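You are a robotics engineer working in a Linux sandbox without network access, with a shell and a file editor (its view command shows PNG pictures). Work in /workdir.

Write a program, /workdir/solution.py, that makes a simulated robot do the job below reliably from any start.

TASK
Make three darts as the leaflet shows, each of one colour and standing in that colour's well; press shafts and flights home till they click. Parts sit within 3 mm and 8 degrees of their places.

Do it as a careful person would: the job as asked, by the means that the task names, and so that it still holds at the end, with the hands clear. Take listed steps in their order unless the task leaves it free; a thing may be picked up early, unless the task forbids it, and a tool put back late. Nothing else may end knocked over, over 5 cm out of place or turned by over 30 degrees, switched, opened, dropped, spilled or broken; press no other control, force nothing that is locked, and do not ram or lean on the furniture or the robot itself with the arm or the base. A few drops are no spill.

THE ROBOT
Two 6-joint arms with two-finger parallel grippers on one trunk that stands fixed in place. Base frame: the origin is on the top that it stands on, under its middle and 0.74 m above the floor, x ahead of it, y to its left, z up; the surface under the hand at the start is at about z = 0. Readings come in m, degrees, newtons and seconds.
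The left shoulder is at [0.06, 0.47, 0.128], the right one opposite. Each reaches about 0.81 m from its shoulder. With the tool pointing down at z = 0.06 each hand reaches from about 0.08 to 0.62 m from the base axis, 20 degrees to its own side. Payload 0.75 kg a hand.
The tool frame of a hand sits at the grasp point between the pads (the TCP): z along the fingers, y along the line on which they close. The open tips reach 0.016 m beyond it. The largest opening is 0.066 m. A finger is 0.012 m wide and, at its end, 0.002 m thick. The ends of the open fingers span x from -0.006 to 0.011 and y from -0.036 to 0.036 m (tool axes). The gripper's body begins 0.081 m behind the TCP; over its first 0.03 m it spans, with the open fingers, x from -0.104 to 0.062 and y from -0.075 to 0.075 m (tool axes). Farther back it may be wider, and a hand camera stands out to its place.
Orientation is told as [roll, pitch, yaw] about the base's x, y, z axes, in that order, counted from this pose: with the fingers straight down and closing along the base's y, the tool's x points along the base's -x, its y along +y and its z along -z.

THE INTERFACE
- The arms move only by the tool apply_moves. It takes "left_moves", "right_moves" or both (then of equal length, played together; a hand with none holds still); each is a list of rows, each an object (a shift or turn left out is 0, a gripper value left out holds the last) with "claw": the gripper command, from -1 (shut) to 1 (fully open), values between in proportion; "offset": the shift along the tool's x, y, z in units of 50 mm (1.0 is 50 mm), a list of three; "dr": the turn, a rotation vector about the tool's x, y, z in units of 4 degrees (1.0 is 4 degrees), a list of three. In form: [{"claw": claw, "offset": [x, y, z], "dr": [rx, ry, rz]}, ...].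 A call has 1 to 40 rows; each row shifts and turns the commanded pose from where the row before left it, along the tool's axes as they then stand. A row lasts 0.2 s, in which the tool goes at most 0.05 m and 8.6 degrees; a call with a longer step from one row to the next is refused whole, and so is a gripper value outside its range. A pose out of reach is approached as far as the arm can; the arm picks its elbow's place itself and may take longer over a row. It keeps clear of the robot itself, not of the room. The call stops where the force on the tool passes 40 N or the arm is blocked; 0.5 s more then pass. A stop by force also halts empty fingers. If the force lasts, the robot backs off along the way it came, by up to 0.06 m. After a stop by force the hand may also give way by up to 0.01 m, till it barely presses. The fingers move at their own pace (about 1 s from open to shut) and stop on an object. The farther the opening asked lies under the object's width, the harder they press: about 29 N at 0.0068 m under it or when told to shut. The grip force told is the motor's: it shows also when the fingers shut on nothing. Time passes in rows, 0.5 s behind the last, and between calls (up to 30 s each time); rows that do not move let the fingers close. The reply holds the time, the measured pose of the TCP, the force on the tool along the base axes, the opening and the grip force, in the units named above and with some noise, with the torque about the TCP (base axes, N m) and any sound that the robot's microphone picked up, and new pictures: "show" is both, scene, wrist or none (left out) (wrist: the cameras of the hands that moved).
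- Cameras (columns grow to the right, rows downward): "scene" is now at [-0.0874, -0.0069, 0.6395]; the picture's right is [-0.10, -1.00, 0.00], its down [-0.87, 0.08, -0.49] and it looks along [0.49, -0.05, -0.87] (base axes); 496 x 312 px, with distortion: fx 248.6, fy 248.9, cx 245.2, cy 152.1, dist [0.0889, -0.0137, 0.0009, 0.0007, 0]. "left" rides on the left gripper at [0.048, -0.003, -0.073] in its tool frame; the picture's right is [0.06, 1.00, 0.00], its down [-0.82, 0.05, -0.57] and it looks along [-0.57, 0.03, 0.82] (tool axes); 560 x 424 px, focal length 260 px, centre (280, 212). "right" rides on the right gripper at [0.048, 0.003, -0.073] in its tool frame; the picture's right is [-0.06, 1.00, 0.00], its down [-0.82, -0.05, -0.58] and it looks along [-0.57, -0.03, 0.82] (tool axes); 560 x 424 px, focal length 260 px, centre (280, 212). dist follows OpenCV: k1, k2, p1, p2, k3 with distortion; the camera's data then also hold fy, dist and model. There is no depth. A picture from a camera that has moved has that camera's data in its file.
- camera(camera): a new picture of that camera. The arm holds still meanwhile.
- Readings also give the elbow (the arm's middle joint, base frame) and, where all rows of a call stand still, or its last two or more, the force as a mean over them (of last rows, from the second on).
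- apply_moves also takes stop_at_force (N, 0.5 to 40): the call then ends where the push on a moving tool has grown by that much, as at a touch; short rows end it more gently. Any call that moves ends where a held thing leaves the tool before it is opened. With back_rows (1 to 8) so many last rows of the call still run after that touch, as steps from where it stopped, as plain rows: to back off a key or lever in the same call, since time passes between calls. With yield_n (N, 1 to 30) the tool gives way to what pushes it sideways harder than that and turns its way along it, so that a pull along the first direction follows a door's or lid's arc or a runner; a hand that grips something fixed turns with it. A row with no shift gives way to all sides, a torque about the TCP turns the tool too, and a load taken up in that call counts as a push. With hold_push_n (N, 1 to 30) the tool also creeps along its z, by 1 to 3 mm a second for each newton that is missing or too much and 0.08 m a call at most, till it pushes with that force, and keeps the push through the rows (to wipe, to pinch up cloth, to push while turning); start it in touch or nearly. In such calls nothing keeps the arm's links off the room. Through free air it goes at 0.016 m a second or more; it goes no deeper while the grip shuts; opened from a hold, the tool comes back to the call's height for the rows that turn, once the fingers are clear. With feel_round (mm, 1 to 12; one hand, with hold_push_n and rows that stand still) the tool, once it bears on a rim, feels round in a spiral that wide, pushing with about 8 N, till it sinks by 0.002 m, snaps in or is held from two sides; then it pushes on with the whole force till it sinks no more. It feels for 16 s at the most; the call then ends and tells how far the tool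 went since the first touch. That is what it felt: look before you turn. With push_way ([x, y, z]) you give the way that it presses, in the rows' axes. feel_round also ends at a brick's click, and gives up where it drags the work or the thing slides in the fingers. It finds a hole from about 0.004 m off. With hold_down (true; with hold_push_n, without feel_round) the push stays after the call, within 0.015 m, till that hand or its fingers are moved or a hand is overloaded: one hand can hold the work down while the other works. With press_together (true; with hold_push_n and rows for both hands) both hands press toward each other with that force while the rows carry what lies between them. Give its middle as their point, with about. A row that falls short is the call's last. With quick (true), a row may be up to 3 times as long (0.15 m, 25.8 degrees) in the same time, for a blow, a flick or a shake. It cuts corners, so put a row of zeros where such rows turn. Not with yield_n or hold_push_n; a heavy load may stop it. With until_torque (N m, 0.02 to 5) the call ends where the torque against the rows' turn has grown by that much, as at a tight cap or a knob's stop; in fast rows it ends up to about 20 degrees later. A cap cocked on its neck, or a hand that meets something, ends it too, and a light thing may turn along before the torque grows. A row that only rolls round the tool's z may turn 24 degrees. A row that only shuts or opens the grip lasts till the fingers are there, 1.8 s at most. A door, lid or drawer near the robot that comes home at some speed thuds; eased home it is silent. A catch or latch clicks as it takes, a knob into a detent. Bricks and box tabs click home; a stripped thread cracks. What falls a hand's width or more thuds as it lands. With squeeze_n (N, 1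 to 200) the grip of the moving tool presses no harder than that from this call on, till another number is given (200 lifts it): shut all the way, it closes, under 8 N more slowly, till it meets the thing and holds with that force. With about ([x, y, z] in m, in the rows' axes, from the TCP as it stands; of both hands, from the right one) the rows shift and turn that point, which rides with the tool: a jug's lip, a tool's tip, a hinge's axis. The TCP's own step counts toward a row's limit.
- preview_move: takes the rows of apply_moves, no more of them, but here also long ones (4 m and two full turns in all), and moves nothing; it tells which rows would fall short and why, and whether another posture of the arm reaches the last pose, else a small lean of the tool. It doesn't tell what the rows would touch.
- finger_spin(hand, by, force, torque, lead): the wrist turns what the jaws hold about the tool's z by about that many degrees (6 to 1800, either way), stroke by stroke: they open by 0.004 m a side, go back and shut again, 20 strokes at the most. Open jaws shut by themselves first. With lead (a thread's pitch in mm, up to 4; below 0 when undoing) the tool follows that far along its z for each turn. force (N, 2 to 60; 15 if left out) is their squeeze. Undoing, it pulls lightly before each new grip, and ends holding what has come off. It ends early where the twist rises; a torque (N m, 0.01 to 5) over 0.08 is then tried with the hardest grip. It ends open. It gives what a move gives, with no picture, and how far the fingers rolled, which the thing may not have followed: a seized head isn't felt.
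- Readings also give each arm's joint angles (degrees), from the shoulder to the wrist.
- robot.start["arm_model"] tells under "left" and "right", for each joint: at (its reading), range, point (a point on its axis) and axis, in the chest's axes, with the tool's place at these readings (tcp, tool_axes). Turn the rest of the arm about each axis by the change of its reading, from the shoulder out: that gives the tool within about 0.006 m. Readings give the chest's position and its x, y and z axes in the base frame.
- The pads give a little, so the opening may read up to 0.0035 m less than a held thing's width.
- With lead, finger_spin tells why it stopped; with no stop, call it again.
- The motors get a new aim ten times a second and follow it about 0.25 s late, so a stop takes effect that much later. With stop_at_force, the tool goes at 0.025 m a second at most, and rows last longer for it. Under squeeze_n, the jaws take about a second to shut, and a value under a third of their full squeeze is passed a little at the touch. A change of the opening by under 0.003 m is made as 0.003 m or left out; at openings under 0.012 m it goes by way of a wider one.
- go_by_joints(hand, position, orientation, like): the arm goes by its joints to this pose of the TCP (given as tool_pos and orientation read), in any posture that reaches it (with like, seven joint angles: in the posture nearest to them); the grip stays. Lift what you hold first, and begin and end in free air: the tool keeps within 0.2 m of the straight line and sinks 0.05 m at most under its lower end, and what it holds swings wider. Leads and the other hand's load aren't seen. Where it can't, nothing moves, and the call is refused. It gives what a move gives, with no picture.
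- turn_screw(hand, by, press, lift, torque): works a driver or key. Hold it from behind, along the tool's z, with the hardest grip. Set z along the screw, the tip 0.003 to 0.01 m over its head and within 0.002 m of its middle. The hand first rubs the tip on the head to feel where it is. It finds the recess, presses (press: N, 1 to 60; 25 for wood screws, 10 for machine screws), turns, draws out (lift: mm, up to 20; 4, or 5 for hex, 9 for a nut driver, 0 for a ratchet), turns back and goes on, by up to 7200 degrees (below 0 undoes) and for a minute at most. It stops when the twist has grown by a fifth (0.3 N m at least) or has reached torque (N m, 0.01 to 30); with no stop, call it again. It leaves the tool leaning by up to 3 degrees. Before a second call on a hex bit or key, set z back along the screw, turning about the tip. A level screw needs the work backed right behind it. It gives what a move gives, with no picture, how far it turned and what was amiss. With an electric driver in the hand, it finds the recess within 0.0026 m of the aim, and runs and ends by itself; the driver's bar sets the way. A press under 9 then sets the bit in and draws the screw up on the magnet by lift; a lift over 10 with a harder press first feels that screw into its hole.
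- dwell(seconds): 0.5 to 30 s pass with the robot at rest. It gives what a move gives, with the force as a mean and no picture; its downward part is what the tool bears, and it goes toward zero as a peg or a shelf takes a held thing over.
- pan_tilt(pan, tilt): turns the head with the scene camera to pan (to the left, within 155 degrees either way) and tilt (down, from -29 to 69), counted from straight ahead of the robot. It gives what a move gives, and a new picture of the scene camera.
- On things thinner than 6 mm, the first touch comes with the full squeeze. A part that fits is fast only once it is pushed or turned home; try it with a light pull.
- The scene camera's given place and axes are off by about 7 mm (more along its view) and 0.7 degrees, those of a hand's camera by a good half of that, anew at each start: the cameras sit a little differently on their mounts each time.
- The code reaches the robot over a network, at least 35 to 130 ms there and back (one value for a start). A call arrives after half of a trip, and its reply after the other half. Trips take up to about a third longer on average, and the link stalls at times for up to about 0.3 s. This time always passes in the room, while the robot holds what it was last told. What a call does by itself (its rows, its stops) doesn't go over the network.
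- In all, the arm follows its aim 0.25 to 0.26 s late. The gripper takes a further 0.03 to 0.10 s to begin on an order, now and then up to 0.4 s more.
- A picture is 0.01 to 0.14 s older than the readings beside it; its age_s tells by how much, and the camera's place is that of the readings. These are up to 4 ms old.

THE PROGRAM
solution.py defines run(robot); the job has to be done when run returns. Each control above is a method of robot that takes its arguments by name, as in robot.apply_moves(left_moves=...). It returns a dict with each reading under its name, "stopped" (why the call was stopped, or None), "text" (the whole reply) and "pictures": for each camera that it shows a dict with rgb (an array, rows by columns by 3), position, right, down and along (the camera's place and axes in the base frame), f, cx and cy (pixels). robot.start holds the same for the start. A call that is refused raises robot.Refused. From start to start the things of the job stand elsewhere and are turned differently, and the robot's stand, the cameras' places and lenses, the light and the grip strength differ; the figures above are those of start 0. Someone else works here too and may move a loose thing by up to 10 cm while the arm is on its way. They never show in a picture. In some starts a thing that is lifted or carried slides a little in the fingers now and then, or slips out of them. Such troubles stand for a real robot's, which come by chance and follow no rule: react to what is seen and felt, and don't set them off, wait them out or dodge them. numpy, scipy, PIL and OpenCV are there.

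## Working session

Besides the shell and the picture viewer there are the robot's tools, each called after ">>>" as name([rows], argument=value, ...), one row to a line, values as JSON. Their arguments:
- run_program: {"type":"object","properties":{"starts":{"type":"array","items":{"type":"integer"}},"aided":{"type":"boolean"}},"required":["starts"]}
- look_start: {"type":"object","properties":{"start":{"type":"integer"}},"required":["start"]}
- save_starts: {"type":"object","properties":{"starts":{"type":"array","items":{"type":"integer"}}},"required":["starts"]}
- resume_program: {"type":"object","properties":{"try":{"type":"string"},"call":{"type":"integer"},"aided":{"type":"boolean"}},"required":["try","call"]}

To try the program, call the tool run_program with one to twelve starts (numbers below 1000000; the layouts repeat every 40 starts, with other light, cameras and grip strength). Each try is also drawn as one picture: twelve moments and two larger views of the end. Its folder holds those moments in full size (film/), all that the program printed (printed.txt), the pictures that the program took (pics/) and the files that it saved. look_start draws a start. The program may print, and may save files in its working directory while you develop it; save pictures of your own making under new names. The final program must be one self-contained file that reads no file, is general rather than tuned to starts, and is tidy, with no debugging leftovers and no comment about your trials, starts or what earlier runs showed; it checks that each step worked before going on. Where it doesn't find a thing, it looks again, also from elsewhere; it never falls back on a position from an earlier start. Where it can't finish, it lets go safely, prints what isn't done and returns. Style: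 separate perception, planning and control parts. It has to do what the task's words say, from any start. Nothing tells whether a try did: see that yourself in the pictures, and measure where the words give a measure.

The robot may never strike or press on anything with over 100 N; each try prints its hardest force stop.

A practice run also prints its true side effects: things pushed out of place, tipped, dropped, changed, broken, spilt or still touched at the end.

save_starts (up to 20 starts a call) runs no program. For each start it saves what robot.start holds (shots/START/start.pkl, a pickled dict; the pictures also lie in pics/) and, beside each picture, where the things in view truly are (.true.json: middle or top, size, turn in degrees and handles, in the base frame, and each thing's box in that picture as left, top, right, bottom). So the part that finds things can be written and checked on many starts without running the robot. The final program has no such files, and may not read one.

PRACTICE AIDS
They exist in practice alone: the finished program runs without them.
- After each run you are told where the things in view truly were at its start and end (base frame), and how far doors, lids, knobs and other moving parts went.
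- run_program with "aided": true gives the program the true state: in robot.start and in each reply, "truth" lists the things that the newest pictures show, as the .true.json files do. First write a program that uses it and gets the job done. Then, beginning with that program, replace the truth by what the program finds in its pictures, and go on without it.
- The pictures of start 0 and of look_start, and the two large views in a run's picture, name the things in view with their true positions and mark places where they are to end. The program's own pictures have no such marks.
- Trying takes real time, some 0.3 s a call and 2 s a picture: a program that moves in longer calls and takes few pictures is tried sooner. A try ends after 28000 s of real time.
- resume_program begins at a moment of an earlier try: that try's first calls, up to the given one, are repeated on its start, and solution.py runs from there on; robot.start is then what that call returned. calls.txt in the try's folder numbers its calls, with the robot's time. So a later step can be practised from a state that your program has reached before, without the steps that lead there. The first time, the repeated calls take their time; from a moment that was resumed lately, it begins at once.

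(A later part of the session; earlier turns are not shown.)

```bash
cd /workdir; cat src/50_parts.py
```

```text
# =============================================================================
# Perception: the parts
# =============================================================================

FAVOUR = 1.2        # another pose has to explain the pictures this much better than the expected one
PLAIN_EVIDENCE = 0.5        # of a hole: what one good near view gives at least


@dataclass(eq=False)
class Fit:
    """A pose of a part that is being fitted to pictures.

    The pose may differ from `start` by a twist about `pivot` of the size `spread`.
    For a part in a hand, both are given in that hand's tool frame.
    """
    part: Part
    start: np.ndarray
    pivot: np.ndarray
    spread: np.ndarray
    hand: str = None
    state: np.ndarray = field(default_factory=lambda: np.zeros(6))
    outline: Counter = field(default_factory=Counter)       # per view: how much of it should show
    matched: Counter = field(default_factory=Counter)       # per view: how much of it does show

    def carrier(self, view):
        return view.tools[self.hand] if self.hand else np.eye(4)

    def pose(self):
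        return self.pivot @ nudge(self.state) @ invert(self.pivot) @ self.start

    def solid(self, view):
        return self.part.kind.solid.at(self.carrier(view) @ self.pose())

    def adopt(self):
        """Gives the part the fitted pose."""
        if self.hand:
            self.part.held = self.pose()
        else:
            self.part.pose, self.part.views = self.pose(), [view for view, _ in self.matched.most_common(5)]

    def support(self, views=None):
        """The share of the visible outline that the pictures bear out."""
        views = views or list(self.outline)
        return sum(self.matched[view] for view in views) / (sum(self.outline[view] for view in views) + 2)

    def best_support(self, views):
        return max(self.support([view]) for view in views)


def levelled(kind, pose):
    """The pose of a short part turned about its middle until it is plumb or level, if it nearly is."""
    axis, middle = pose[:3, 2], shift(carry(pose, Z * kind.length / 2))
    true = unit(axis * (Z if abs(axis[2]) > 0.8 else X + Y))
    if not kind.holes or angle_between(axis, true) > 10 * DEG:
        return pose
    return middle @ turn(np.cross(axis, true)) @ invert(middle) @ pose


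def resting_fit(part, pose, slack=4 * MM):
    """A fit for a part that stands or lies on something."""
    pose = levelled(part.kind, pose)
    axis = pose[:3, 2]
    if abs(axis[2]) > 0.8:
        lean = (0.7 if part.kind is WELL or part.kind.holes and not part.dart else 3) * DEG
        spin = 15 * DEG if part.kind is FLIGHT else 1e-6
        return Fit(part, pose, shift(pose[:3, 3]), np.array([slack, slack, MM, lean, lean, spin]))
    pivot = shift(carry(pose, Z * part.kind.length / 2)) @ turn(Z * yaw_of(axis))
    rise, roll, pitch = (2, 12, 4) if part.kind is FLIGHT else (0.7, 1e-6, 2)
    return Fit(part, pose, pivot, np.array([slack, slack, rise * MM, roll * DEG, pitch * DEG, 15 * DEG]))


def part_edges(view, part, pose, reach, hiders, alike):
    """Edges of a part's outline, and of the rim and the mouth of each bored end that faces the camera."""
    kind = part.kind
    found = [find_edges(view, kind.painted.at(pose), part.colour, reach, hiders=hiders, alike=alike)]
    for end in kind.holes:
        facing = unit(view.eye - carry(pose, kind.rims[end].centre)) @ pose[:3, 2] * (2 * end - 1)
        if facing > 0.25:
            face = carry(pose, circle(0.75 * kind.radius, end * kind.length))
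            face = face[~np.any([solid.blocks(view.eye, face) for solid in view.hands], axis=0)]
            if len(face):
                shade = np.median(view.sample(view.project(face)[0][None])[0], axis=0)
                found.append(find_edges(view, kind.rims[end].at(pose), shade, min(reach, 3),
                                        hiders=hiders, alike=alike))
                if facing > 0.4:
                    found.append(find_edges(view, kind.mouths[end].at(pose), shade, min(reach, 3),
                                            hollow=True, hiders=hiders))
    return [edges for edges in found if edges]


def refine(fits, views, scene, reaches=(5, 3, 2, 2)):
    """Fits poses jointly to the edges in the views, and returns their states' covariance.

    Each view may be a little shifted, least of all one of the camera's own load. It may show things
    a little too wide, and each part's body and bore may be a little thicker than its model's.
    """
    fitted = [fit.part for fit in fits]
    still = [(part.colour, part.solid()) for part in scene.others() if part not in fitted]
    rings = [(colour, scene.well(colour).solid()) for colour in COLOURS]
    tops = scene.tops(sunk=MM)
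    middle = fits[0].solid(views[-1]).centre
    wobbles = [0.25 + (0.15 * MM if fits[0].hand == view.hand else view.wobble)
               * view.focal / np.linalg.norm(middle - view.eye) for view in views]
    spread = np.concatenate([fit.spread for fit in fits] + [(size, size, 0.25) for size in wobbles]
                            + [[0.12 * MM, 0.4 * MM] * len(fits)])
    state = np.zeros(len(spread))
    poses = 6 * len(fits)
    state[:poses] = np.concatenate([fit.state for fit in fits])
    covariance = np.diag(spread ** 2)
    for reach in reaches:
        sightings = []
        for (j, view), (i, fit) in itertools.product(enumerate(views), enumerate(fits)):
            around = still + [(other.part.colour, other.solid(view)) for other in fits if other is not fit]
            hiders = scene.fixtures + [solid for _, solid in around]
            if fit.part.kind is not WELL:
                hiders, around = hiders + tops, around + rings
            for edges in part_edges(view, fit.part, fit.carrier(view) @ fit.pose(), reach + wobbles[j], hiders,
                                    [solid for colour, solid in around if colour == fit.part.colour]):
                rows = np.zeros((len(edges.weights), len(spread)))
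                pivot = fit.carrier(view) @ fit.pivot @ shift(fit.state[:3])
                rows[:, 6 * i:6 * i + 6] = edges.rows @ twist_map(pivot)
                rows[:, poses + 3 * j:poses + 3 * j + 3] = np.c_[edges.normals, np.ones(len(rows))]
                rows[:, 2 * (i - len(fits)) + edges.hollow] = edges.swelling
                sightings.append((fit, view, edges, rows, edges.offsets - rows[:, poses:] @ state[poses:]))
        for fit in fits:
            fit.outline, fit.matched = Counter(), Counter()
        if not sightings:
            break
        step, covariance = robust_step(
            np.vstack([rows for *_, rows, _ in sightings]),
            np.concatenate([offsets for *_, offsets in sightings]),
            np.concatenate([edges.weights * edges.found for _, _, edges, _, _ in sightings]),
            state, spread, reach / 4)
        state += step
        for i, fit in enumerate(fits):
            fit.state = state[6 * i:6 * i + 6].copy()
        for fit, view, edges, rows, offsets in sightings:
            fit.outline[view] += edges.weights.sum()
            fit.matched[view] += edges.weights @ (edges.found & (np.abs(offsets - rows @ step) < 1.2))
    return covariance[:poses, :poses]


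def silhouette(view, solid, corner, shape):
    """The pixels that a solid covers in a window of the picture."""
    mask = np.zeros(shape, np.uint8)
    for corners in solid.pieces():
        pixels = np.clip(view.project(corners)[0] - corner, -2000, 2000)
        cv2.fillConvexPoly(mask, cv2.convexHull((pixels * 8).round().astype(np.int32)), 1, shift=3)
    return mask.astype(bool)


def resting_turns(kind):
    """The ways in which a kind of part may be turned when it rests on a level top: a flight, on one fin or two."""
    yaws = np.arange(0, 180 if kind is COLLAR else 360, 5 if kind is SHAFT else 15) * DEG
    standing = [turn(Z * spin) for spin in kind.spins]
    lying = [turn(Y * (85 if kind is FLIGHT else 90) * DEG) @ turned for turned in standing[::2]]
    return ([turn(Z * yaw) @ turned for yaw in yaws for turned in lying]
            + standing + [turn(Y * np.pi)] * (kind is NOSE))


def poses_for_blob(view, blob, kind, scene):
    """Resting poses of a kind of part that would look like a blob: the likeliest, standing and lying."""
    corner = blob.min(0) - 25
    patch = np.zeros(np.ptp(blob, axis=0)[::-1] + 51, bool)
    patch[tuple((blob - corner).T[::-1])] = True
    rated = []
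    for turned in resting_turns(kind):
        solid = kind.painted.at(turned)
        middle = carry(turned, Z * (0.44 * kind.length if kind is FLIGHT else kind.painted.centre[2]))
        for floor in (0.0, BOARD_TOP, STAND_TOP):
            place = view.at_height(blob.mean(0), floor + middle[2] - solid.points[:, 2].min())
            if any(scene.floor(place + aside * 6 * MM) == floor for aside in (X, Y, -X, -Y)):
                covered = silhouette(view, solid.at(shift(place - middle)), corner, patch.shape)
                rated.append(((covered & patch).sum() / (covered | patch).sum(), floor,
                              shift(place - middle) @ turned))
    chosen = defaultdict(list)
    for overlap, floor, pose in sorted(rated, key=lambda entry: -entry[0]):
        alike = chosen[floor, abs(pose[2, 2]) > 0.9]
        if overlap > 0.3 and len(alike) < 4 and all(np.abs(pose - other)[:3, :3].max() > 0.6 for other in alike):
            alike.append(pose)
    return [pose for poses in chosen.values() for pose in poses]


def is_explained(view, blob, colour, scene):
    """Whether a blob shows something known, or something beyond the working area."""
    points = np.array([view.at_height(pixel, -MM) for pixel in blob[::len(blob) // 12]])
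    known = [scene.leaflet] + [part.solid() for part in scene.others() if part.colour == colour]
    if colour in COLOURS:
        known.append(RING.at(scene.stand @ shift(WELL_PLACES[colour])))
    covered = np.any([solid.blocks(view.eye, points, 2 * MM) for solid in known + TRUNK + view.hands], axis=0)
    outside = (np.abs(points[:, :2] - (0.3, 0)) > (0.42, 0.64)).any(1)
    size = np.ptp(blob, axis=0).max() / view.focal * np.linalg.norm(points.mean(0) - view.eye)
    return (covered | outside).mean() > 0.6 or not 6 * MM < size < 0.2


def hole_evidence(part, pose, views, scene):
    """How well the pictures agree that the part's ends are dark just where it has holes.

    Only near views count: from afar a shaded face looks like a hole.
    """
    kind, evidence = part.kind, 0.0
    hiders = scene.things(part) + scene.tops(sunk=MM)
    for view, end in itertools.product(views, (0, 1) if kind.holes else ()):
        face = pose @ shift(Z * end * kind.length)
        sight = view.eye - face[:3, 3]
        size = view.focal * kind.radius * (2 * end - 1) * (face[:3, 2] @ sight) / (sight @ sight)
        if size < 4:
            continue
        points = carry(face, np.vstack([circle(1.2 * MM, 0, 12), circle(0.68 * kind.radius, 0, 12)]))
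        pixels = view.project(points)[0]
        hidden = np.any([solid.blocks(view.eye, points, MM) for solid in hiders + view.hands], axis=0)
        shown = (view.frames(pixels) & ~hidden).reshape(2, 12)
        if (shown.sum(1) > 3).all():
            middle, rim = np.log(view.sample(pixels.reshape(2, 12, 2)).mean(2) + 6)
            darkness = np.quantile(rim[shown[1]], 0.3) - middle[shown[0]].mean()
            evidence += min(size - 3, 8) * np.clip(darkness - 0.15, -0.15, 0.15) * (1 if end in kind.holes else -1)
    return evidence


def plug_evidence(pose, views):
    """How well the pictures agree that a shaft's lower end is the dark one."""
    points = carry(pose, np.outer(np.array([3, 6, 9, 123, 126, 129]) * MM, Z))
    evidence = 0.0
    for view in views:
        pixels = view.project(points)[0]
        if view.frames(pixels).all() and not any(solid.blocks(view.eye, points).any() for solid in view.hands):
            plug, beyond = np.log(view.sample(pixels.reshape(2, 3, 2)).mean((1, 2)) + 6)
            evidence += np.clip(beyond - plug, -0.5, 0.5)
    return evidence


def rating(fit, scene):
    part, pose, views = fit.part, fit.pose(), list(fit.outline)
    ends = 4 * plug_evidence(pose, views) if part.kind is SHAFT else hole_evidence(part, pose, views, scene)
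    return sum(fit.matched.values()) * fit.support() + 8 * ends


def is_convincing(fit):
    """Whether two views, or one near one, show most of a fitted outline."""
    good = [fit.matched[view] for view in fit.outline if fit.support([view]) > 0.5]
    return fit.support() > 0.5 and (len(good) > 1 or sum(good) > 14)


def is_sunk(fit, scene):
    """Whether a fitted pose reaches into the top that it should rest on."""
    solid = fit.part.kind.solid.at(fit.pose())
    return solid.points[:, 2].min() < min(map(scene.floor, solid.pieces()[0][::12])) - 4 * MM


def seat_fits(part, seat):
    """Fits for a part that is in its seat or, if it is a nose, cocked there."""
    leans = [0 * Z, *circle(18 * DEG, 0, 6)] if part.kind is NOSE else [0 * Z]
    lean = (3 if part.kind is NOSE else 1) * DEG
    spread = np.array([2 * MM, 2 * MM, 3 * MM, lean, lean, 15 * DEG if part.kind is FLIGHT else 1e-6])
    return [Fit(part, seat @ turn(lean) @ turn(Z * spin), shift(seat[:3, 3]), spread)
            for lean in leans for spin in part.kind.spins]


def is_seated(pose, seat):
    return (np.linalg.norm((pose - seat)[:3, 3] * (1, 1, 0.7)) < 4 * MM
            and angle_between(pose[:3, 2], Z) < 9 * DEG)


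def find_parts(scene, views):
    """Looks in the views for the missing parts: in the rack, in a seat where they were last, or anywhere."""
    def accept(fits, source=None, expected=None):
        for fit in fits:
            if source:
                refine([fit], [source], scene, (4, 3))
            if not source or fit.support() > 0.35:
                refine([fit], views, scene)
        best = max((fit for fit in fits if not (source and is_sunk(fit, scene))),
                   key=lambda fit: rating(fit, scene) * (FAVOUR if fit is expected else 1), default=None)
        found = best is not None and is_convincing(best)
        if found:
            best.adopt()
            if best.part.kind is NOSE and hole_evidence(best.part, best.pose(), views, scene) < -PLAIN_EVIDENCE:
                best.part.pose = end_over_end(NOSE, best.pose())
        return found

    for part, dart in itertools.product(scene.missing(), COLOURS):
        if part.pose is None and part.colour in (dart, 'brass') and scene.wanted(dart) is part.kind:
            seat = scene.seat(dart)
            if part.last is not None and np.linalg.norm((part.last - seat[:3, 3])[:2]) < 30 * MM:
                fits = seat_fits(part, seat)
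                if accept(fits, expected=fits[0]) and is_seated(part.pose, seat):
                    part.dart, part.pose = dart, seat @ turn(Z * yaw_of((invert(seat) @ part.pose)[:, 0]))
    for part in scene.missing():
        if part.kind is SHAFT:
            accept([resting_fit(part, scene.boards[0] @ shift(hole), 1.5 * MM) for hole in RACK_HOLES])
    for colour in (*COLOURS, 'brass'):
        blobs = [(view, blob) for view in views for blob in view.blobs(colour)
                 if view.frames(blob, 1).all()]
        for view, blob in sorted(blobs, key=lambda entry: -len(entry[1])):
            missing = {part.kind: part for part in scene.missing() if part.colour == colour}
            if missing and not is_explained(view, blob, colour, scene):
                accept([resting_fit(part, pose) for part in missing.values()
                        for pose in poses_for_blob(view, blob, part.kind, scene)], view)


def confirm(part, views, scene):
    """Refines a resting part's pose by new views: True if they show it there, False if not, else None."""
    fit = resting_fit(part, part.pose)
    refine([fit], views, scene)
    if sum(fit.outline.values()) < 8:
        return None
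    if fit.support() < 0.4:
        return False
    refine([fit], part.views + views, scene, (3, 2))
    if fit.support(views) < 0.4:
        return False
    fit.adopt()
    return True


def is_gone(part, views, scene):
    """Whether some of the views should show a resting part, and none of them does."""
    fit = resting_fit(part, part.pose)
    refine([fit], views, scene)
    supports = [fit.support([view]) for view in views if fit.outline[view] > 8]
    return bool(supports) and max(supports) < 0.45


def grip_pivot(part):
    """The point where the pads hold a carried part, in the tool's frame."""
    return shift(carry(part.held, Z * (part.kind.lowest_grip + 6 * MM)) * (1, 0, 1))


def slipped(part, slide, swing, spin):
    """A carried part's pose in the tool's frame after sliding, swinging and rolling between the pads."""
    pivot = grip_pivot(part)
    return shift(slide) @ pivot @ turn(Y * swing) @ invert(pivot) @ part.held @ turn(Z * spin)


def held_fit(part, held):
    """A fit for a carried part that sits about so in the tool's frame."""
    pivot = shift(carry(held @ invert(part.held), grip_pivot(part)[:3, 3]))
    spread = np.array([2 * MM, 0.3 * MM, 2 * MM, 0.7 * DEG, 4 * DEG, 0.7 * DEG])
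    if part.kind is FLIGHT:
        pivot[:3, :3] = held[:3, :3] @ turn(Z * (yaw_of(held[1, :2]) - 90 * DEG))[:3, :3]
        spread[5] = 10 * DEG
    return Fit(part, held, pivot, spread, part.hand)


class Patch:
    """Where a view surely shows a carried part's colour near the fingers, and where it surely does not."""

    def __init__(self, view, part, scene):
        self.view, self.part, self.tool = view, part, view.tools[part.hand]
        solid = part.kind.solid.at(self.tool @ part.held)
        pixels, depth = view.project(solid.points)
        margin = 15 * MM * view.focal / depth.mean()
        self.corner, end = np.clip([pixels.min(0) - margin, pixels.max(0) + margin], 0, view.size).astype(int)
        window = tuple(map(slice, self.corner[::-1], end[::-1]))
        rgb, coloured = view.image[window], view.mask(part.colour)[window]
        self.shape = coloured.shape
        alike = [other for other in scene.others() + [scene.well(dart) for dart in COLOURS]
                 if other.colour == part.colour]
        nearer = [other for other in scene.others() if view.project(other.point(1))[1] < depth.max()]
        self.sure = coloured & ~self.cover([other.solid() for other in alike], 3)
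        self.never = (~coloured & (rgb.max(2) > 60) & (rgb.max(2) < 245)
                      & ~self.cover(view.hands + [other.solid() for other in nearer], 2))

    def cover(self, solids, widening):
        mask = np.zeros(self.shape, np.uint8)
        for solid in solids:
            if mask.size and (self.view.project(solid.points)[1] > 2 * MM).all():
                mask |= silhouette(self.view, solid, self.corner, self.shape)
        return cv2.dilate(mask, None, iterations=widening) > 0 if mask.size else mask > 0

    def misfit(self, held):
        """The pixels that speak against a pose in the tool's frame, as a share of those that it covers."""
        if not self.sure.size:
            return 0.0
        covered = silhouette(self.view, self.part.kind.painted.at(self.tool @ held), self.corner, self.shape)
        return np.where(covered, self.never, self.sure).sum() / (covered.sum() + 50)


def measure_held(part, views, scene):
    """Updates how a part sits in the fingers, and tells whether the views show it there.

    If it does not sit about as believed, all the ways in which it may have slipped are tried.
    """
    def fitted(held):
        fit = held_fit(part, held)
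        refine([fit], views, scene, (7, 4, 3, 2))
        return fit

    def doubt(held):
        change = twist_of(invert(grip_pivot(part)) @ held @ invert(part.held) @ grip_pivot(part))
        return (sum(patch.misfit(held) for patch in patches)
                + np.linalg.norm(change[:3]) / (200 * MM) + abs(change[4]) / (200 * DEG))

    def merit(fit):
        return fit.support() - doubt(fit.pose()) + 0.08 * (fit is fits[0])

    patches = [Patch(view, part, scene) for view in views]
    fits = [fitted(part.held)]
    dbg('    held first', fits[0].support(), doubt(fits[0].pose()))
    if merit(fits[0]) < 0.68:
        slides = box(range(-9, 10, 3), (0,), range(-9, 10, 3))
        for swing in np.arange(-36, 37, 9) * DEG:
            fits.append(fitted(min((slipped(part, slide, swing, spin) for slide in slides
                                    for spin in part.kind.spins), key=doubt)))
    best = max(fits, key=merit)
    dbg('    held best', best.support(), doubt(best.pose()), len(fits))
    seen = best.support() > min(0.45, 0.2 + doubt(best.pose())) or best.best_support(views) > 0.65
    if seen:
        best.adopt()
    return seen


class Alignment:
    """A carried part and what it is to enter, fitted together to all the views taken of them."""

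    def __init__(self, part, target, scene):
        self.part, self.target, self.scene = part, target, scene
        self.fits = [held_fit(part, part.held), resting_fit(target, target.pose, 1.5 * MM)]
        self.fits[0].spread[4] = 2 * DEG
        self.views = []

    def add(self, views):
        """Updates both poses, and returns the covariance of the level offset between end and mouth."""
        for view in views:
            if view.wobble == BETWEEN_ARMS:
                load = self.part.kind.painted.at(view.tools[self.part.hand] @ self.part.held)
                register(view, visible_outline(view, load), self.part.colour)
        drifts = [0 * Z] if self.views else [0 * Z, views[-1].drift(self.target.point(1))]
        self.views += views
        load, host = self.fits
        trials = [[replace(load, start=load.start @ turn(Z * spin)),
                   replace(host, start=shift(drift) @ host.start, pivot=shift(drift) @ host.pivot)]
                  for drift in drifts for spin in self.part.kind.spins]
        covariances = [refine(fits, self.views, self.scene, (6, 3, 2, 2)) for fits in trials]
        best = max(range(len(trials)), key=lambda i: sum(fit.support() for fit in trials[i]) + 0.03 * (i == 0))
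        self.fits = trials[best]
        for fit in self.fits:
            dbg('    support', fit.part, np.array([fit.support([view]) for view in views]) * 10, [round(v) for v in fit.outline.values()], fit.state[:3] / MM, fit.state[3:] / DEG)
            if fit.best_support(views) < 0.35:
                raise Setback(f'the {fit.part} is not seen where it should be')
            fit.adopt()
        tool = views[-1].tools[self.part.hand]
        rows = [np.c_[np.eye(3), np.cross(np.eye(3), point).T] @ twist_map(pivot) for point, pivot in (
            (carry(tool, self.part.held[:3, 3]), tool @ self.fits[0].pivot),
            (self.target.point(1), self.fits[1].pivot))]
        offset = np.c_[rows[0], -rows[1]][:2]
        return offset @ covariances[best] @ offset.T
```

```bash
cd /workdir; cat src/60_routes.py src/70_rig.py
```

```text
# =============================================================================
# Planning: ways through free space
# =============================================================================

ROUTE_MARGINS = (22 * MM, 11 * MM)      # the room to keep if possible, and at least


def least_gap(solids, obstacles, enough):
    for solid, obstacle in itertools.product(solids, obstacles):
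        enough = solid.gap(obstacle, enough)
        if enough < 0:
            break
    return enough


def stride(arm, start, end):
    """Roughly how far the fastest point of the hand goes between two postures."""
    change = np.abs(end - start)
    move = twist_of(invert(arm.pose(start)) @ arm.pose(end))
    return max(np.linalg.norm(move[:3]), 0.3 * np.linalg.norm(move[3:]),
               0.4 * change[:3].max(), 0.25 * change[3:].max())


def straight(arm, start, end, step):
    """Joint angles along a straight line between two tool poses, or None if it leaves the reach."""
    move = twist_of(invert(start) @ end)
    count = int(max(np.linalg.norm(move[:3]), 0.2 * np.linalg.norm(move[3:])) / step) + 1
    path = [arm.joints_for(start @ nudge(move * (i + 1) / count), JOINT_SLACK) for i in range(count)]
    return None if any(joints is None for joints in path) else path


def strain(joints):
    """How awkward a posture is: stretched, near the wrist's dead point or near a joint's limit."""
    degrees = joints / DEG
    excess = ((55 - degrees[2]) / 25, (degrees[2] - 145) / 20, (35 - degrees[4]) / 15,
              (degrees[4] - 105) / 14, (abs(degrees[5]) - 130) / 35, (abs(degrees[3]) - 20) / 70)
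    return sum(max(0.0, share) ** 2 for share in excess)


def home_joints(arm):
    """A raised posture over the arm's own side of the table."""
    return np.array([-22 * arm.side, -10, 94, 0, 92, 0]) * DEG


def plan_route(arm, start, end, opening, obstacles, margin, load=None):
    """Postures that lead from start to end a margin clear of the obstacles, or None.

    `load` is a solid in the tool's frame. Next to its ends the route need not be
    clearer than the ends themselves are.
    """
    def room(joints):
        solids = arm.solids(joints, opening) + ([load.at(arm.pose(joints))] if load else [])
        return least_gap(solids, obstacles, margin)

    ends = [(joints, room(joints) * 0.8 - 2 * MM) for joints in (start, end)]
    checked = {}

    def clear(a, b):
        key = (a.tobytes(), b.tobytes())
        if key not in checked:
            between = np.linspace(a, b, int(stride(arm, a, b) / (18 * MM)) + 2)
            checked[key] = all(
                room(joints) >= min(margin, *(gap + 0.12 * stride(arm, joints, near) for near, gap in ends))
                for joints in itertools.chain(between[2::4], between[::4], between[1::2]))
        return checked[key]

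    def escapes(joints):
        tool = arm.pose(joints)
        inward = unit((arm.shoulder - tool[:3, 3]) * (1, 1, 0))
        moves = [Z * 0.04, Z * 0.09, Z * 0.16, inward * 0.06 + Z * 0.05, inward * 0.08 + Z * 0.12,
                 -tool[:3, 2] * 0.06, -tool[:3, 2] * 0.12, -X * 0.06 + Z * 0.03]
        found = [arm.joints_for(shift(move) @ tool) for move in moves]
        return [[]] + [[posture] for posture in found if posture is not None]

    if clear(start, end):
        return [end]
    middle = (start + end) / 2
    overhead = [np.r_[middle[0], np.array(lift) * DEG, 0, middle[4:]] for lift in ((-4, 88), (-4, 65))]
    middles = [[], [home_joints(arm)]] + [[posture] for posture in overhead]
    routes = [[start] + a + b + c + [end]
              for a, b, c in itertools.product(escapes(start), middles, escapes(end))]
    routes.sort(key=lambda route: sum(stride(arm, a, b) + 0.04 for a, b in zip(route, route[1:])))
    for route in routes:
        legs = sorted(zip(route, route[1:]), key=lambda leg: np.abs(leg[1] - leg[0]).sum())
        if all(clear(a, b) for a, b in legs):
            return route[1:]
    return None


def plan_retreat(arm, tool, opening, obstacles):
    """The tool's pose drawn back along the fingers, as far as it takes to get clear or as it can."""
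    best = (-np.inf, tool)
    for back in np.array([20, 45, 65, 85, 105, 125]) * MM:
        joints = arm.joints_for(tool @ shift(-Z * back), JOINT_SLACK)
        if joints is None:
            break
        gap = least_gap(arm.solids(joints, opening), obstacles, 15 * MM)
        if back < 50 * MM or gap > best[0] + MM:
            best = (gap, tool @ shift(-Z * back))
        elif gap < best[0] - 3 * MM:
            break
    return best[1]


def survey_joints(arm):
    """Raised postures that show the whole side of the table and turn every joint widely."""
    postures = ((-62, 6, 89, -4, 105, -82), (-7, 13, 86, -43, 108, -111), (-19, -9, 113, -43, 102, 11),
                (-16, 15, 83, -39, 93, 96), (-11, -3, 98, -4, 95, 79), (-30, -2, 93, 6, 97, 81),
                (-59, -4, 99, 30, 85, 58), (-39, -2, 106, 49, 88, 124), (-25, 2, 96, 29, 91, 63))
    return np.array(postures) * (arm.side, 1, 1, arm.side, 1, arm.side) * DEG


# =============================================================================
# Control: moving soft joints accurately
# =============================================================================

PLAY = np.array([0.05, 0.5, 0.35, 0.18, 0.2, 0.16]) * DEG      # friction lag of a moving joint
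GREATEST_SAG = 2 * DEG


class Rig:
    """The link to the robot.

    A joint trails its command by a steady sag, and by its friction against the
    way it last went. Both are added to the commands, and the sag is learnt anew
    from each free move.
    """

    def __init__(self, robot):
        self.robot = robot
        self.arms = {hand: Arm(hand) for hand in HANDS}
        for arm in self.arms.values():
            arm.read_mount(robot.start)
        self.clicks = 0
        self._note(robot.start)
        self.gains = {hand: np.ones(3) for hand in HANDS}
        self.command = dict(self.joints)
        self.aim = dict(self.joints)
        self.freedom = dict.fromkeys(HANDS, 1.0)
        self.sag = {hand: np.zeros(6) for hand in HANDS}
        self.way = {hand: np.zeros(6) for hand in HANDS}
        self.asked = {hand: self.opening(hand) for hand in HANDS}

    def _note(self, reply):
        self.reply = reply
        self.clicks += any(sound in str(reply.get('heard')) for sound in ('snap', 'click'))
        self.joints = {hand: arm.read_joints(reply) for hand, arm in self.arms.items()}

    def _play(self, rows, **options):
        """One call of apply_moves with rows for each hand."""
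        try:
            self._note(self.robot.apply_moves(**{hand + '_moves': rows[hand] for hand in rows}, **options))
        except self.robot.Refused as refusal:
            raise Setback(f'a move was refused: {refusal}') from None
        if self.reply['stopped']:
            for hand in rows:
                self.command[hand] = self.aim[hand] = self.joints[hand]
                self.freedom[hand] = 0
            raise Setback(f'a move was stopped: {self.reply["stopped"]}')

    def tool(self, hand):
        return self.arms[hand].pose(self.joints[hand])

    def opening(self, hand):
        return self.reply[hand + '_opening']

    def lift_force(self, hand):
        """How hard something pushes the hand up, the joints' friction included."""
        return self.reply[hand + '_contact_force'][2]

    def solids(self, hand):
        return self.arms[hand].solids(self.joints[hand], self.opening(hand))

    def look(self, *hands):
        """Lets the arms come to rest and returns a view from each of these hands."""
        self._play({hand: [{}] for hand in hands}, show='wrist')
        return [View(self.reply, hand, self.arms, self.gains[hand]) for hand in hands]

    def balance(self, views):
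        """Sets each camera's white balance by these views, and applies it to them."""
        for hand in HANDS:
            own = [view for view in views if view.hand == hand]
            gains = colour_gains([view.image for view in own])
            self.gains[hand] = self.gains[hand] * gains
            for view in own:
                view.balance(gains)

    def _rows(self, hand, commands, start):
        """Rows of apply_moves through commanded postures, and the posture after each row."""
        arm, rows, reached = self.arms[hand], [], []
        for end in commands:
            for count in itertools.count(1):
                postures = np.linspace(start, end, count + 1)
                poses = [arm.nominal_pose(joints) for joints in postures]
                moves = np.array([twist_of(invert(a) @ b) for a, b in zip(poses, poses[1:])])
                if (np.linalg.norm(moves.reshape(-1, 2, 3), axis=2) < (0.042, 8 * DEG)).all():
                    break
            rows += [{'offset': (move[:3] / 0.05).tolist(), 'dr': (move[3:] / (4 * DEG)).tolist()}
                     for move in moves]
            reached += list(postures[1:])
            start = end
        return rows, reached

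    def reaches(self, hand, path):
        """Whether the robot itself finds a path from its present posture in reach."""
        rows, _ = self._rows(hand, path, self.command[hand])
        while len(rows) > 40:
            first, second = (nudge(np.r_[np.array(row['offset']) * 0.05, np.array(row['dr']) * 4 * DEG])
                             for row in rows[:2])
            move = twist_of(first @ second)
            rows[:2] = [{'offset': (move[:3] / 0.05).tolist(), 'dr': (move[3:] / (4 * DEG)).tolist()}]
        try:
            return 'short' not in self.robot.preview_move(**{hand + '_moves': rows})['text']
        except self.robot.Refused:
            return False

    def _send(self, hand, commands, **options):
        """Plays commanded postures."""
        rows, reached = self._rows(hand, commands, self.command[hand])
        rows[0]['claw'] = float(np.clip(2 * self.asked[hand] / FULL_OPENING - 1, -1, 1))
        for first in range(0, len(rows), 40):
            self._play({hand: rows[first:first + 40]}, **options)
            self.command[hand] = reached[:first + 40][-1]

    def follow(self, hand, path, opening=None, freedom=1.0):
        """Moves through postures, one row each at least.

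        `freedom` is how far the readings after the move tell the sag: 0 if it may end in touch.
        """
        if opening is not None:
            self.asked[hand] = opening
        way, commands = self.way[hand], []
        if self.freedom[hand]:
            lag = self.command[hand] - self.joints[hand] - PLAY * way
            sag = np.clip(lag, -GREATEST_SAG, GREATEST_SAG)
            self.command[hand] = self.command[hand] - (lag - sag)       # the rest was never carried out
            self.sag[hand] += self.freedom[hand] * (sag - self.sag[hand])
        here = self.origin(hand)
        for joints in path:
            moving = np.abs(joints - here) > 0.05 * DEG
            way[moving] = np.sign(joints - here)[moving]
            here = np.where(moving, joints, here)
            commands.append(joints + self.sag[hand] + PLAY * way)
        self.aim[hand], self.freedom[hand] = path[-1], freedom
        self._send(hand, commands)

    def origin(self, hand):
        """The posture that the next move counts from."""
        return self.joints[hand] if self.freedom[hand] == 1 else self.aim[hand]

    def glide(self, hand, *tools, step=12 * MM, **how):
        """Moves the tool through poses along straight lines."""
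        arm, path = self.arms[hand], []
        for start, end in zip((arm.pose(self.origin(hand)), *tools), tools):
            leg = straight(arm, start, end, step)
            if leg is None:
                raise NoWay(f'the {hand} hand cannot reach that far')
            path += leg
        self.follow(hand, path, **how)

    def settle(self, hand, tool, point, back, tolerance):
        """Tries to bring the tool to a pose, and a point in its frame to within tolerances along x, y and z.

        Friction makes small steps erratic, so a miss is mended by going `back` and coming again.
        A firm touch ends that. Tells whether the tool got there, roughly at least.
        """
        approach, misses = [shift(back * share) @ tool for share in (1, 1, 0.75, 0.5, 0.25, 0)], []
        firm = max(self.lift_force(hand), 0) + 11
        for widening in (1, 1, 1.2, 1.4, 1.7, 2, 2.5, 3):
            self.glide(hand, *approach, freedom=0.6)
            misses.append(carry(self.tool(hand), point) - carry(tool, point))
            dbg('   settle', misses[-1] / MM)
            if self.lift_force(hand) > firm:
                dbg('   TOUCH', self.lift_force(hand), firm)
                self.relax(hand)
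                break
            if np.linalg.norm(misses[-1] / tolerance) < widening:
                return True
            if len(misses) > 3 and np.linalg.norm(np.mean(misses[-3:], axis=0)) > 3 * MM:
                break
        return np.linalg.norm(misses[-1]) < 3 * MM

    def push(self, hand, tool, force):
        """Exerts that much more force, and draws the tool back to the pose that it is to keep meanwhile.

        Only the shoulder and the elbow give way under load; the wrist is held by its friction.
        """
        arm, joints = self.arms[hand], self.joints[hand]
        kept = arm.joints_for(tool, JOINT_SLACK)
        give = arm.torques(joints, force, tool[:3, 3]) / STIFFNESS * (1, 1, 1, 0, 0, 0)
        self.freedom[hand] = 0
        self._send(hand, [self.command[hand] + give + (0 if kept is None else 0.7 * (kept - joints))])

    def relax(self, hand):
        """Takes all push off, the hand staying where it is."""
        self.aim[hand], self.freedom[hand] = self.joints[hand], 0
        self.way[hand][:] = 0
        self._send(hand, [self.joints[hand] + self.sag[hand]])

    def grip(self, hand, opening, squeeze=200):
        """Sets the fingers, the arm staying as it is, and returns the opening reached."""
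        self.asked[hand] = opening
        self._send(hand, [self.command[hand]], squeeze_n=squeeze)
        self.freedom[hand] = 0
        return self.opening(hand)
```

```bash
cd /workdir; cat src/65_grips.py
```

```text
# =============================================================================
# Planning: grips, places and viewpoints
# =============================================================================

STAND_OFF = 45 * MM         # open fingers come and go by this much along their length
LIFT = 35 * MM
HOVER = 27 * MM             # a part first stops this far above the mouth that it is to enter
FINGER_ROOM = 7 * MM        # between each open finger and the part
TIP_MIDDLE, TIP_HALF_WIDTH = 2.7 * MM, 6.2 * MM
FIRM_PURCHASE = 5 * MM      # the least length of a part between the pads that will do for pressing it home
TILTS = np.array([0, 12, 24, 34, 44, 54, 64, 76, 90]) * DEG
FAIR_COST, WORST_COST = 6.5, 30.0       # of a transfer: beyond these it is avoided, and not made at all
SPINS = [turn(Z * angle * DEG) for angle in range(0, 360, 15)]


@dataclass
class Goal:
    """Where a part is to be put."""
    poses: list             # any of these will do
    depth: float = 0.0      # how far it goes down from the mouth
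    target: Part = None     # what it goes into or over
    pressed: bool = False
    slides: tuple = (0.0,)  # how far it may be left to slide by itself


@dataclass
class Pick:
    """A way of taking a part."""
    cost: float
    station: 'Station'
    held: np.ndarray        # the part's pose in the tool's frame
    flipped: bool           # whether the part is taken by its lower end


def cheapest(options, surcharge, limit=np.inf):
    """The best of (cost, item) pairs under a limit once a surcharge is added, which is dear to work out."""
    best = (limit, None)
    for cost, item in sorted(options, key=lambda option: option[0]):
        if cost >= best[0]:
            break
        best = min(best, (cost + surcharge(item), item), key=lambda option: option[0])
    return (np.inf, None) if best[1] is None else best


def goal_for(scene, dart):
    """The Goal of a dart's next part."""
    kind = scene.wanted(dart)
    host, depth = STEPS[kind]
    slides = np.array({NOSE: (0, 2, 4), COLLAR: (0, 3, 18, 36)}.get(kind, (0,))) * MM
    return Goal([scene.seat(dart) @ spin for spin in SPINS], depth, scene.fitted(dart, host),
                kind in (SHAFT, FLIGHT), tuple(slides))


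def resting_goal(kind, turns, spot):
    """The Goal of resting on a spot, turned in any of these ways."""
    solids = [kind.solid.at(pose) for pose in turns]
    return Goal([shift(spot - np.r_[solid.centre[:2], solid.points[:, 2].min() - 0.5 * MM]) @ pose
                 for pose, solid in zip(turns, solids)], slides=(0.0, 3 * MM))


def purchase(kind, held):
    """The length of a part that the pads surely touch when it sits so in the tool's frame."""
    axis = carry(held, np.outer(np.arange(0, kind.length, 0.25 * MM), Z))
    touched = []
    for error in (-1.5 * MM, 0, 1.5 * MM):
        x, _, z = (axis + np.cross(held[:3, 2], Y) * error).T
        touched.append(np.sum((z < TIP) & (np.abs(x - TIP_MIDDLE) < TIP_HALF_WIDTH + 0.15 * (TIP - z))))
    return np.mean(touched + [min(touched)]) * 0.25 * MM


@functools.lru_cache(maxsize=None)
def grip_pose(kind, tilt, room):
    """The purchase of the best grip on a part, and the tool's pose for it in the part's frame.

    The fingers lean by `tilt` from the part's axis and end within `room` beyond it.
    """
    farthest = min(8 * MM, room - TIP_HALF_WIDTH * abs(np.cos(tilt)))
    height = kind.lowest_grip + TIP_HALF_WIDTH * abs(np.sin(tilt))
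    tools = [shift((np.sign(tilt) * beyond, 0, height)) @ tool_turn(0, tilt) @ shift((-TIP_MIDDLE, 0, -TIP))
             for beyond in np.linspace(min(farthest, 0), farthest, 9)]
    return max(((purchase(kind, invert(tool)), tool) for tool in tools), key=lambda option: option[0])


def is_endwise(held):
    """Whether the pads are on a part's end faces."""
    return abs(held[1, 2]) > 0.7


def is_by_fin(kind, held):
    """Whether the pads are on a fin."""
    return bool(kind.fins) and carry(invert(held), (TIP_MIDDLE, 0, TIP))[2] < FIN[:, 2].max() - 4 * MM


def width_of(kind, held):
    return np.ptp(FIN[:, 1]) if is_by_fin(kind, held) else kind.length if is_endwise(held) else 2 * kind.radius


def fills(kind, held, opening):
    """Whether shut fingers with this opening have a part between them as expected."""
    width = width_of(kind, held)
    return width - 2 * (kind.radius - kind.rim) - 3.5 * MM < opening < width + 2 * MM


def squared(kind, held):
    """How a part sits in the tool's frame once the pads have drawn it into their middle plane."""
    height = kind.length / 2 if is_endwise(held) else carry(invert(held), Z * (TIP - 6 * MM))[2]
    pivot = shift(carry(held, Z * height))
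    righted = turn(np.cross(held[:3, 2], unit(held[:3, 2] * (Y if is_endwise(held) else X + Z))))
    return shift(pivot[:3, 3] * (1, 0, 1)) @ righted @ invert(pivot) @ held


def grounded(scene, kind, pose):
    """The pose brought down or up onto the top under it, if it nearly rests there."""
    pose = levelled(kind, pose)
    solid = kind.solid.at(pose)
    gap = solid.points[:, 2].min() - scene.floor(solid.centre)
    return shift(-Z * gap) @ pose if kind.holes and abs(gap) < 3.5 * MM else pose


def crowding(gap, wanted):
    """The cost of having less room than wanted."""
    return np.inf if gap < 0.3 * MM else 6 * max(0.0, 1 - gap / wanted) ** 3


class Station:
    """A tool pose where a part is taken or left, with the ways there: empty from behind, loaded from above."""

    def __init__(self, arm, tool, rise, width, opening):
        self.arm, self.tool = arm, tool
        rises = np.linspace(0, rise, int(rise / 0.05) + 2)[1:]
        self.openings = [opening] * 3 + [width] * len(rises)
        self.postures, self.strain = [], np.inf
        for pose in itertools.chain((tool @ shift(-Z * back * STAND_OFF) for back in (0, 1, 0.4)),
                                    (shift(Z * height) @ tool for height in rises)):
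            self.postures.append(arm.joints_for(pose))
            if self.postures[-1] is None:
                return
        if max(np.abs(joints - self.postures[0]).max() for joints in self.postures) < 50 * DEG:
            self.strain = max(map(strain, self.postures)) + 6 * sum(
                np.abs(self.postures - other).max(1).min() < 10 * DEG for other in arm.barred)

    def crowding(self, things, tops):
        """The cost of nearby things. The fingers alone may come close to the tops."""
        worst = 0.0
        for joints, opening in zip(self.postures, self.openings):
            solids = self.arm.solids(joints, opening)
            worst = max(worst, crowding(least_gap(solids[:2], tops, 1.5 * MM), 1.5 * MM),
                        crowding(least_gap(solids[:2], things, 9 * MM), 9 * MM),
                        crowding(least_gap(solids[2:], things + tops, 26 * MM) - 4 * MM, 22 * MM))
            if worst == np.inf:
                break
        return worst

    def fouling(self, kind, pose):
        """The cost of fingers that come near a part's fins as they arrive or shut, unless they are to take one."""
        if not kind.fins or is_by_fin(kind, invert(self.tool) @ pose):
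            return 0.0
        stages = ((self.tool @ shift(-Z * 10 * MM), self.openings[0]), (self.tool, self.openings[0]),
                  (self.tool, self.openings[-1]))
        fingers = [finger for stage in stages for finger in placed_fingers(FINGER_LOOKS, *stage)]
        return crowding(least_gap(fingers, [fin.at(pose) for fin in kind.fins], 4 * MM), 4 * MM)


def plan_place(scene, arm, part, held, goal, limit=np.inf):
    """The cost and the Station for taking a part, held so in the tool's frame, to its goal."""
    if goal.target and (is_endwise(held) or is_by_fin(part.kind, held)):
        return np.inf, None
    width = width_of(part.kind, held)
    under = [other for other in scene.others(part)
             if goal.target and other.dart and other.dart == goal.target.dart and other.kind is not SHAFT]
    things = scene.fixtures + [other.solid() for other in scene.others(part) if other not in under]
    tops = scene.tops() + [other.solid() for other in under]
    options = []
    for pose, slide in itertools.product(goal.poses, goal.slides):
        station = Station(arm, shift(Z * slide) @ pose @ invert(held), max(goal.depth - slide + HOVER, LIFT),
                          width, width + FINGER_ROOM)
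        if station.strain < np.inf:
            give = goal.pressed * arm.torques(station.postures[0], -20 * Z, pose[:3, 3]) / STIFFNESS
            unsteady = goal.pressed * max(0.0, 30 * DEG - station.postures[0][4]) / (7 * DEG)
            options.append((station.strain + give @ give / (5 * DEG) ** 2 + unsteady ** 2
                            + (slide / max(*goal.slides, MM)) ** 2, station))
    return cheapest(options, lambda station: station.crowding(things, tops), limit)


def side_grips(kind, pose, floors, tilt, extra=0.0):
    """The costs, tool poses and openings for taking a part by its sides, the fingers leaning so from its axis."""
    if abs(pose[2, 2]) > 0.8:
        spins, heights = SPINS, [1.0]
    else:
        spins = [turn(Z * (yaw_of(pose[2, :2]) + (side + lean) * DEG))
                 for side in (0, 180) for lean in (0, 8, -8, 15, -15, 22, -22, 30, -30, 42, -42)]
        heights = [carry(pose, Z * 0.75 * kind.length)[2] - floor for floor in floors]
    for spin, share, height in itertools.product(spins, (1, 0.5), heights):
        opening, slant = 2 * (kind.radius + share * FINGER_ROOM), abs((pose @ spin)[2, 1])
        room = (height - 1.2 * MM - slant * (opening / 2 + 2 * MM)) / np.sqrt(1 - slant ** 2)
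        touched, grip = grip_pose(kind, tilt, min(round(room * 2000) / 2000, 0.02))
        tool = pose @ spin @ grip
        if touched > (2 * MM if kind.holes else FIRM_PURCHASE + 2 * MM) and tool[2, 2] < 0.2:
            yield (extra + 3 * max(0.0, 1 - touched / (12 * MM)) ** 2 + 3 * (1 - share) + 8 * slant ** 2,
                   tool, opening)


def end_grips(kind, pose, floors, tilt):
    """The same for taking a lying part by its end faces, the fingers leaning so from straight down."""
    middle = carry(pose, Z * kind.length / 2)
    for side, aside, share, floor in itertools.product((90, -90), (0, 3, -3), (1, 0.5), floors):
        tool = shift(middle) @ tool_turn(yaw_of(pose[:, 2]) + side * DEG, tilt) @ shift(X * aside * MM)
        room = tool[2, 3] - floor - 1.2 * MM - TIP_HALF_WIDTH * abs(np.sin(tilt))
        beyond = min(room / np.cos(tilt), kind.radius - 2 * MM)
        if beyond > -2 * MM:
            yield (1.5 + abs(aside) / 4 + 3 * (1 - share) + max(0.0, 1 - beyond / (3 * MM)),
                   tool @ shift((-TIP_MIDDLE, 0, beyond - TIP)), kind.length + 2 * share * FINGER_ROOM)


def fin_grips(pose, tilt):
    """The same for taking a lying flight by the fin that stands up, the fingers leaning so from square."""
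    place = (FLIGHT.radius + 2 * MM + TIP_HALF_WIDTH * abs(np.sin(tilt)), 0, 23 * MM)
    for turned, roll in itertools.product(FIN_TURNS, (0, np.pi)):
        if (pose @ turned)[2, 0] > 0.85:
            grip = shift(place) @ tool_turn(0, tilt - 90 * DEG, roll) @ shift((-TIP_MIDDLE, 0, -TIP))
            yield 3 + 3 * abs(tilt), pose @ turned @ grip, 2 * FINGER_ROOM


def plan_picks(scene, arms, part, pose, any_end=False):
    """The best way to take a part at a pose, for each arm and each way of holding it.

    Unless `any_end` is set, only the grips are tried that serve for fitting it.
    """
    kind, things, tops = part.kind, scene.things(part), scene.tops()
    pose = grounded(scene, kind, pose)
    floors = {scene.floor(carry(pose, Z * 0.75 * kind.length) + aside) for aside in circle(18 * MM, 0, 12)}
    tilts = [tilt for tilt in np.r_[TILTS, -TILTS[1:]] if kind is not FLIGHT or abs(tilt) < 80 * DEG]
    families = [(False, side_grips(kind, pose, floors, tilt)) for tilt in tilts]
    if kind is COLLAR or kind is NOSE and any_end:
        families += [(True, side_grips(kind, end_over_end(kind, pose), floors, tilt)) for tilt in tilts]
    if kind.holes and any_end and abs(pose[2, 2]) < 0.2:
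        families += [(False, end_grips(kind, pose, floors, tilt)) for tilt in tilts if abs(tilt) < 60 * DEG]
    if not kind.holes and any_end:
        families += [(False, side_grips(kind, pose @ shift(Z * along), floors, side * tilt * DEG, extra=2))
                     for along in np.array((3,) if kind is FLIGHT else (0, -40, -80)) * MM
                     for tilt in (90, 105, 120) for side in (1, -1)]
    if kind is FLIGHT and any_end:
        families += [(False, fin_grips(pose, tilt)) for tilt in tilts if abs(tilt) < 30 * DEG]
    picks = []
    for flipped, grips in families:
        grips = list(grips)
        for arm in arms.values():
            stations = [(cost, Station(arm, tool, LIFT, width_of(kind, invert(tool) @ pose), opening))
                        for cost, tool, opening in grips]
            cost, station = cheapest([(cost + station.strain, station) for cost, station in stations],
                                     lambda station: station.crowding(things, tops) + station.fouling(kind, pose),
                                     WORST_COST)
            if station:
                picks.append(Pick(cost, station, invert(station.tool) @ pose, flipped))
    return picks


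def as_held(kind, pick):
    """A part's pose in the tool's frame after a Pick. A collar's upper end is the one that is held."""
    return end_over_end(kind, pick.held) if kind is COLLAR and pick.flipped else pick.held


def plan_transfer(scene, part, picks, goal, limit=WORST_COST):
    """The cost of the best way of taking a part to a goal, and its Pick or None."""
    def surcharge(pick):
        return plan_place(scene, pick.station.arm, part, as_held(part.kind, pick), goal, limit - pick.cost)[0]

    return cheapest([(pick.cost, pick) for pick in picks], surcharge, limit)


def spare_places(scene, arm, part, near):
    """Clear level spots that are handy for an arm, the roomiest and nearest to a point first."""
    things, half, spots = scene.things(part), part.kind.length / 2, []
    for x, y in itertools.product(np.arange(0.135 + half, 0.45, 0.025), np.arange(-0.4, 0.41, 0.025)):
        spot = np.array([x, y, scene.floor((x, y))])
        room = min(thing.distance(spot[None] + Z * 10 * MM)[0] for thing in things + scene.tops()[:1])
        if (room > max(0.04, half) and 0.3 < np.linalg.norm(spot - arm.shoulder) < 0.48
                and all(scene.floor(spot + aside) == spot[2] for aside in circle(max(0.035, 0.7 * half), 0, 16))):
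            spots.append((np.linalg.norm(spot - near) - 2 * min(room, 0.08), spot))
    return [spot for _, spot in sorted(spots, key=lambda entry: entry[0])]


def plan_detour(scene, arms, part, goal, limit):
    """A Pick and a Goal that put a part down where it is better placed for its own goal; or None.

    Neither of the two transfers may cost as much as `limit`.
    """
    kind, picks = part.kind, plan_picks(scene, arms, part, part.pose, any_end=True)
    upright = part.stands() and kind.holes and (kind is COLLAR or part.pose[2, 2] > 0)
    least, best = limit, None
    for arm in sorted(arms.values(), key=lambda arm: np.linalg.norm(arm.shoulder - part.pose[:3, 3])):
        spots = spare_places(scene, arm, part, part.point(0.5))
        for spot, aside in itertools.product(spots[:12:4], (0, 40 * DEG, -40 * DEG)):
            inward = turn(Z * (yaw_of(arm.shoulder - spot) + aside))
            if upright:
                turns = SPINS
            elif kind is FLIGHT and not part.stands():
                turns = [inward @ turn(Z * -yaw_of(part.pose[:, 2])) @ part.pose]
            else:
                turns = [inward @ turn(Y * 90 * DEG) @ spin for spin in SPINS]
            spare = resting_goal(kind, turns, spot)
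            _, pick = plan_transfer(scene, part, picks, spare, limit)
            if pick:
                cost, _ = plan_transfer(scene, part, plan_picks(scene, arms, part, spare.poses[0]), goal, least)
                if cost < least:
                    least, best = cost, (pick, spare)
                if cost < FAIR_COST - 1:
                    return best
    return best


def plan_set_down(scene, arm, part, tool):
    """The Goal for leaving a carried part on a clear spot, as it hangs or with the hand plumb; or None."""
    hanging = tool @ part.held
    plumb = tool_turn(0, 0) @ part.held
    for spot in spare_places(scene, arm, part, hanging[:3, 3])[:12:2]:
        goal = resting_goal(part.kind, [spin @ pose for spin in SPINS[::2] for pose in (hanging, plumb)], spot)
        if plan_place(scene, arm, part, part.held, goal)[1]:
            return goal
    return None


def plan_shove(scene, arms, part):
    """The Stations between which shut fingertips push a hemmed-in part to a roomier place; or None."""
    solid, things, tops = part.solid(), scene.things(part), scene.tops()
    floor = scene.floor(solid.centre)
    walls = things + [top for top in tops if top.points[:, 2].max() > floor + MM]
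    options = []
    for way, length in itertools.product(circle(1, 0, 16), (20 * MM, 40 * MM, 60 * MM)):
        gaps = [least_gap([solid.at(shift(way * gone))], walls, 40 * MM) for gone in np.arange(0, length + MM, 5 * MM)]
        if min(gaps) < min(gaps[0], 4 * MM) - MM or gaps[-1] < gaps[0] + 5 * MM:
            continue
        ahead = solid.points[np.abs((solid.points - solid.centre) @ np.cross(Z, way)) < 12 * MM]
        rear = np.r_[solid.centre[:2], floor + 4 * MM] + way * ((ahead - solid.centre) @ way).min()
        for arm, aside, tilt, back in itertools.product(arms.values(), np.arange(0, 360, 45) * DEG, TILTS[:5:2],
                                                        (9 * MM, 15 * MM)):
            tool = shift(rear - way * back) @ tool_turn(yaw_of(way) + aside, tilt) @ shift((-TIP_MIDDLE, 0, -TIP))
            ends = [Station(arm, shift(way * gone) @ tool, LIFT, 0, 0) for gone in (0, back - 4 * MM + length)]
            options.append((ends[0].strain + ends[1].strain + crowding(gaps[-1], 40 * MM) + 20 * (length + back)
                            + tilt, ends))
    return cheapest(options, lambda ends: ends[0].crowding(things, tops + [solid]) + ends[1].crowding(things, tops),
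                    WORST_COST)[1]


def viewing_poses():
    """Tool poses whose camera sees the origin, each with the camera's place."""
    poses = []
    for heading, dip, roll, off_axis in itertools.product(range(0, 360, 20), (12, 28, 45, 65),
                                                          (0, 45, -45, 90, -90, 180), (12, 30, 46, 60)):
        sight = tool_turn(heading * DEG, (90 - dip) * DEG, roll * DEG)
        for distance in (0.14, 0.19, 0.26):
            camera = sight @ shift(-Z * distance)
            poses.append((camera[:3, 3], camera @ turn(Y * off_axis * DEG) @ shift(-CAMERA_PLACE)))
    return [(eye, tool) for eye, tool in poses if tool[2, 2] < 0.1]


VIEWING_POSES = viewing_poses()


def side_on(across, distance=0.0):
    """The wish for a low view from about that far, at right angles to a level direction."""
    return lambda eye: (4 * (unit(eye[:2]) @ unit(across[:2])) ** 2 + 3 * unit(eye)[2] ** 2
                        + ((np.linalg.norm(eye) - distance) / 0.17) ** 2)


def sameness(eye, spot, views):
    """The cost of looking at a spot from the side that earlier views show."""
    return sum(4 * max(0.0, unit(eye) @ unit(view.eye - spot)) ** 4 for view in views)


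def end_on(axis, spot, views):
    """The wish for a near, fresh view of either end of something."""
    return lambda eye: (8 * (1 - abs(unit(eye) @ axis)) + 2 * (np.linalg.norm(eye) / 0.17) ** 2
                        + 0.6 * sameness(eye, spot, views))


def fresh_side(spot, views, dip, distance):
    """The wish for a fresh view of a spot."""
    return lambda eye: (8 * (unit(eye)[2] - np.sin(dip)) ** 2 + 8 * (np.linalg.norm(eye) / distance - 1) ** 2
                        + sameness(eye, spot, views))


def search_spots(near):
    """Spots all over the working area, the nearest to a point first."""
    spots = [np.array([x, y, 0]) for x in (0.08, 0.26, 0.44) for y in (-0.4, -0.2, 0, 0.2, 0.4)]
    return sorted(spots, key=lambda spot: np.linalg.norm(spot - near))


def plan_view(arm, present, marks, wish, obstacles, hiders, shunned=()):
    """A posture from which the open hand's camera sees the marks, or None.

    `wish` gives the cost of a camera place, as seen from the marks' middle.
    """
    middle, options = marks.mean(0), []
    for eye, tool in VIEWING_POSES:
        cost = wish(eye)
        joints = arm.joints_for(shift(middle) @ tool) if cost < 8 else None
        if joints is not None and not any(np.abs(joints - other).max() < 15 * DEG for other in shunned):
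            options.append((cost + 0.5 * strain(joints) + 0.3 * np.abs(joints - present).max(), joints))

    def surcharge(joints):
        eye = carry(arm.pose(joints), CAMERA_PLACE)
        hidden = np.any([solid.blocks(eye, marks) for solid in hiders], axis=0).mean()
        if hidden > 0.7:
            return np.inf
        gap = least_gap(arm.solids(joints, FULL_OPENING), obstacles, 40 * MM)
        return 8 * hidden ** 2 + crowding(gap - 12 * MM, 28 * MM)

    return cheapest(options, surcharge, 14)[1]
```

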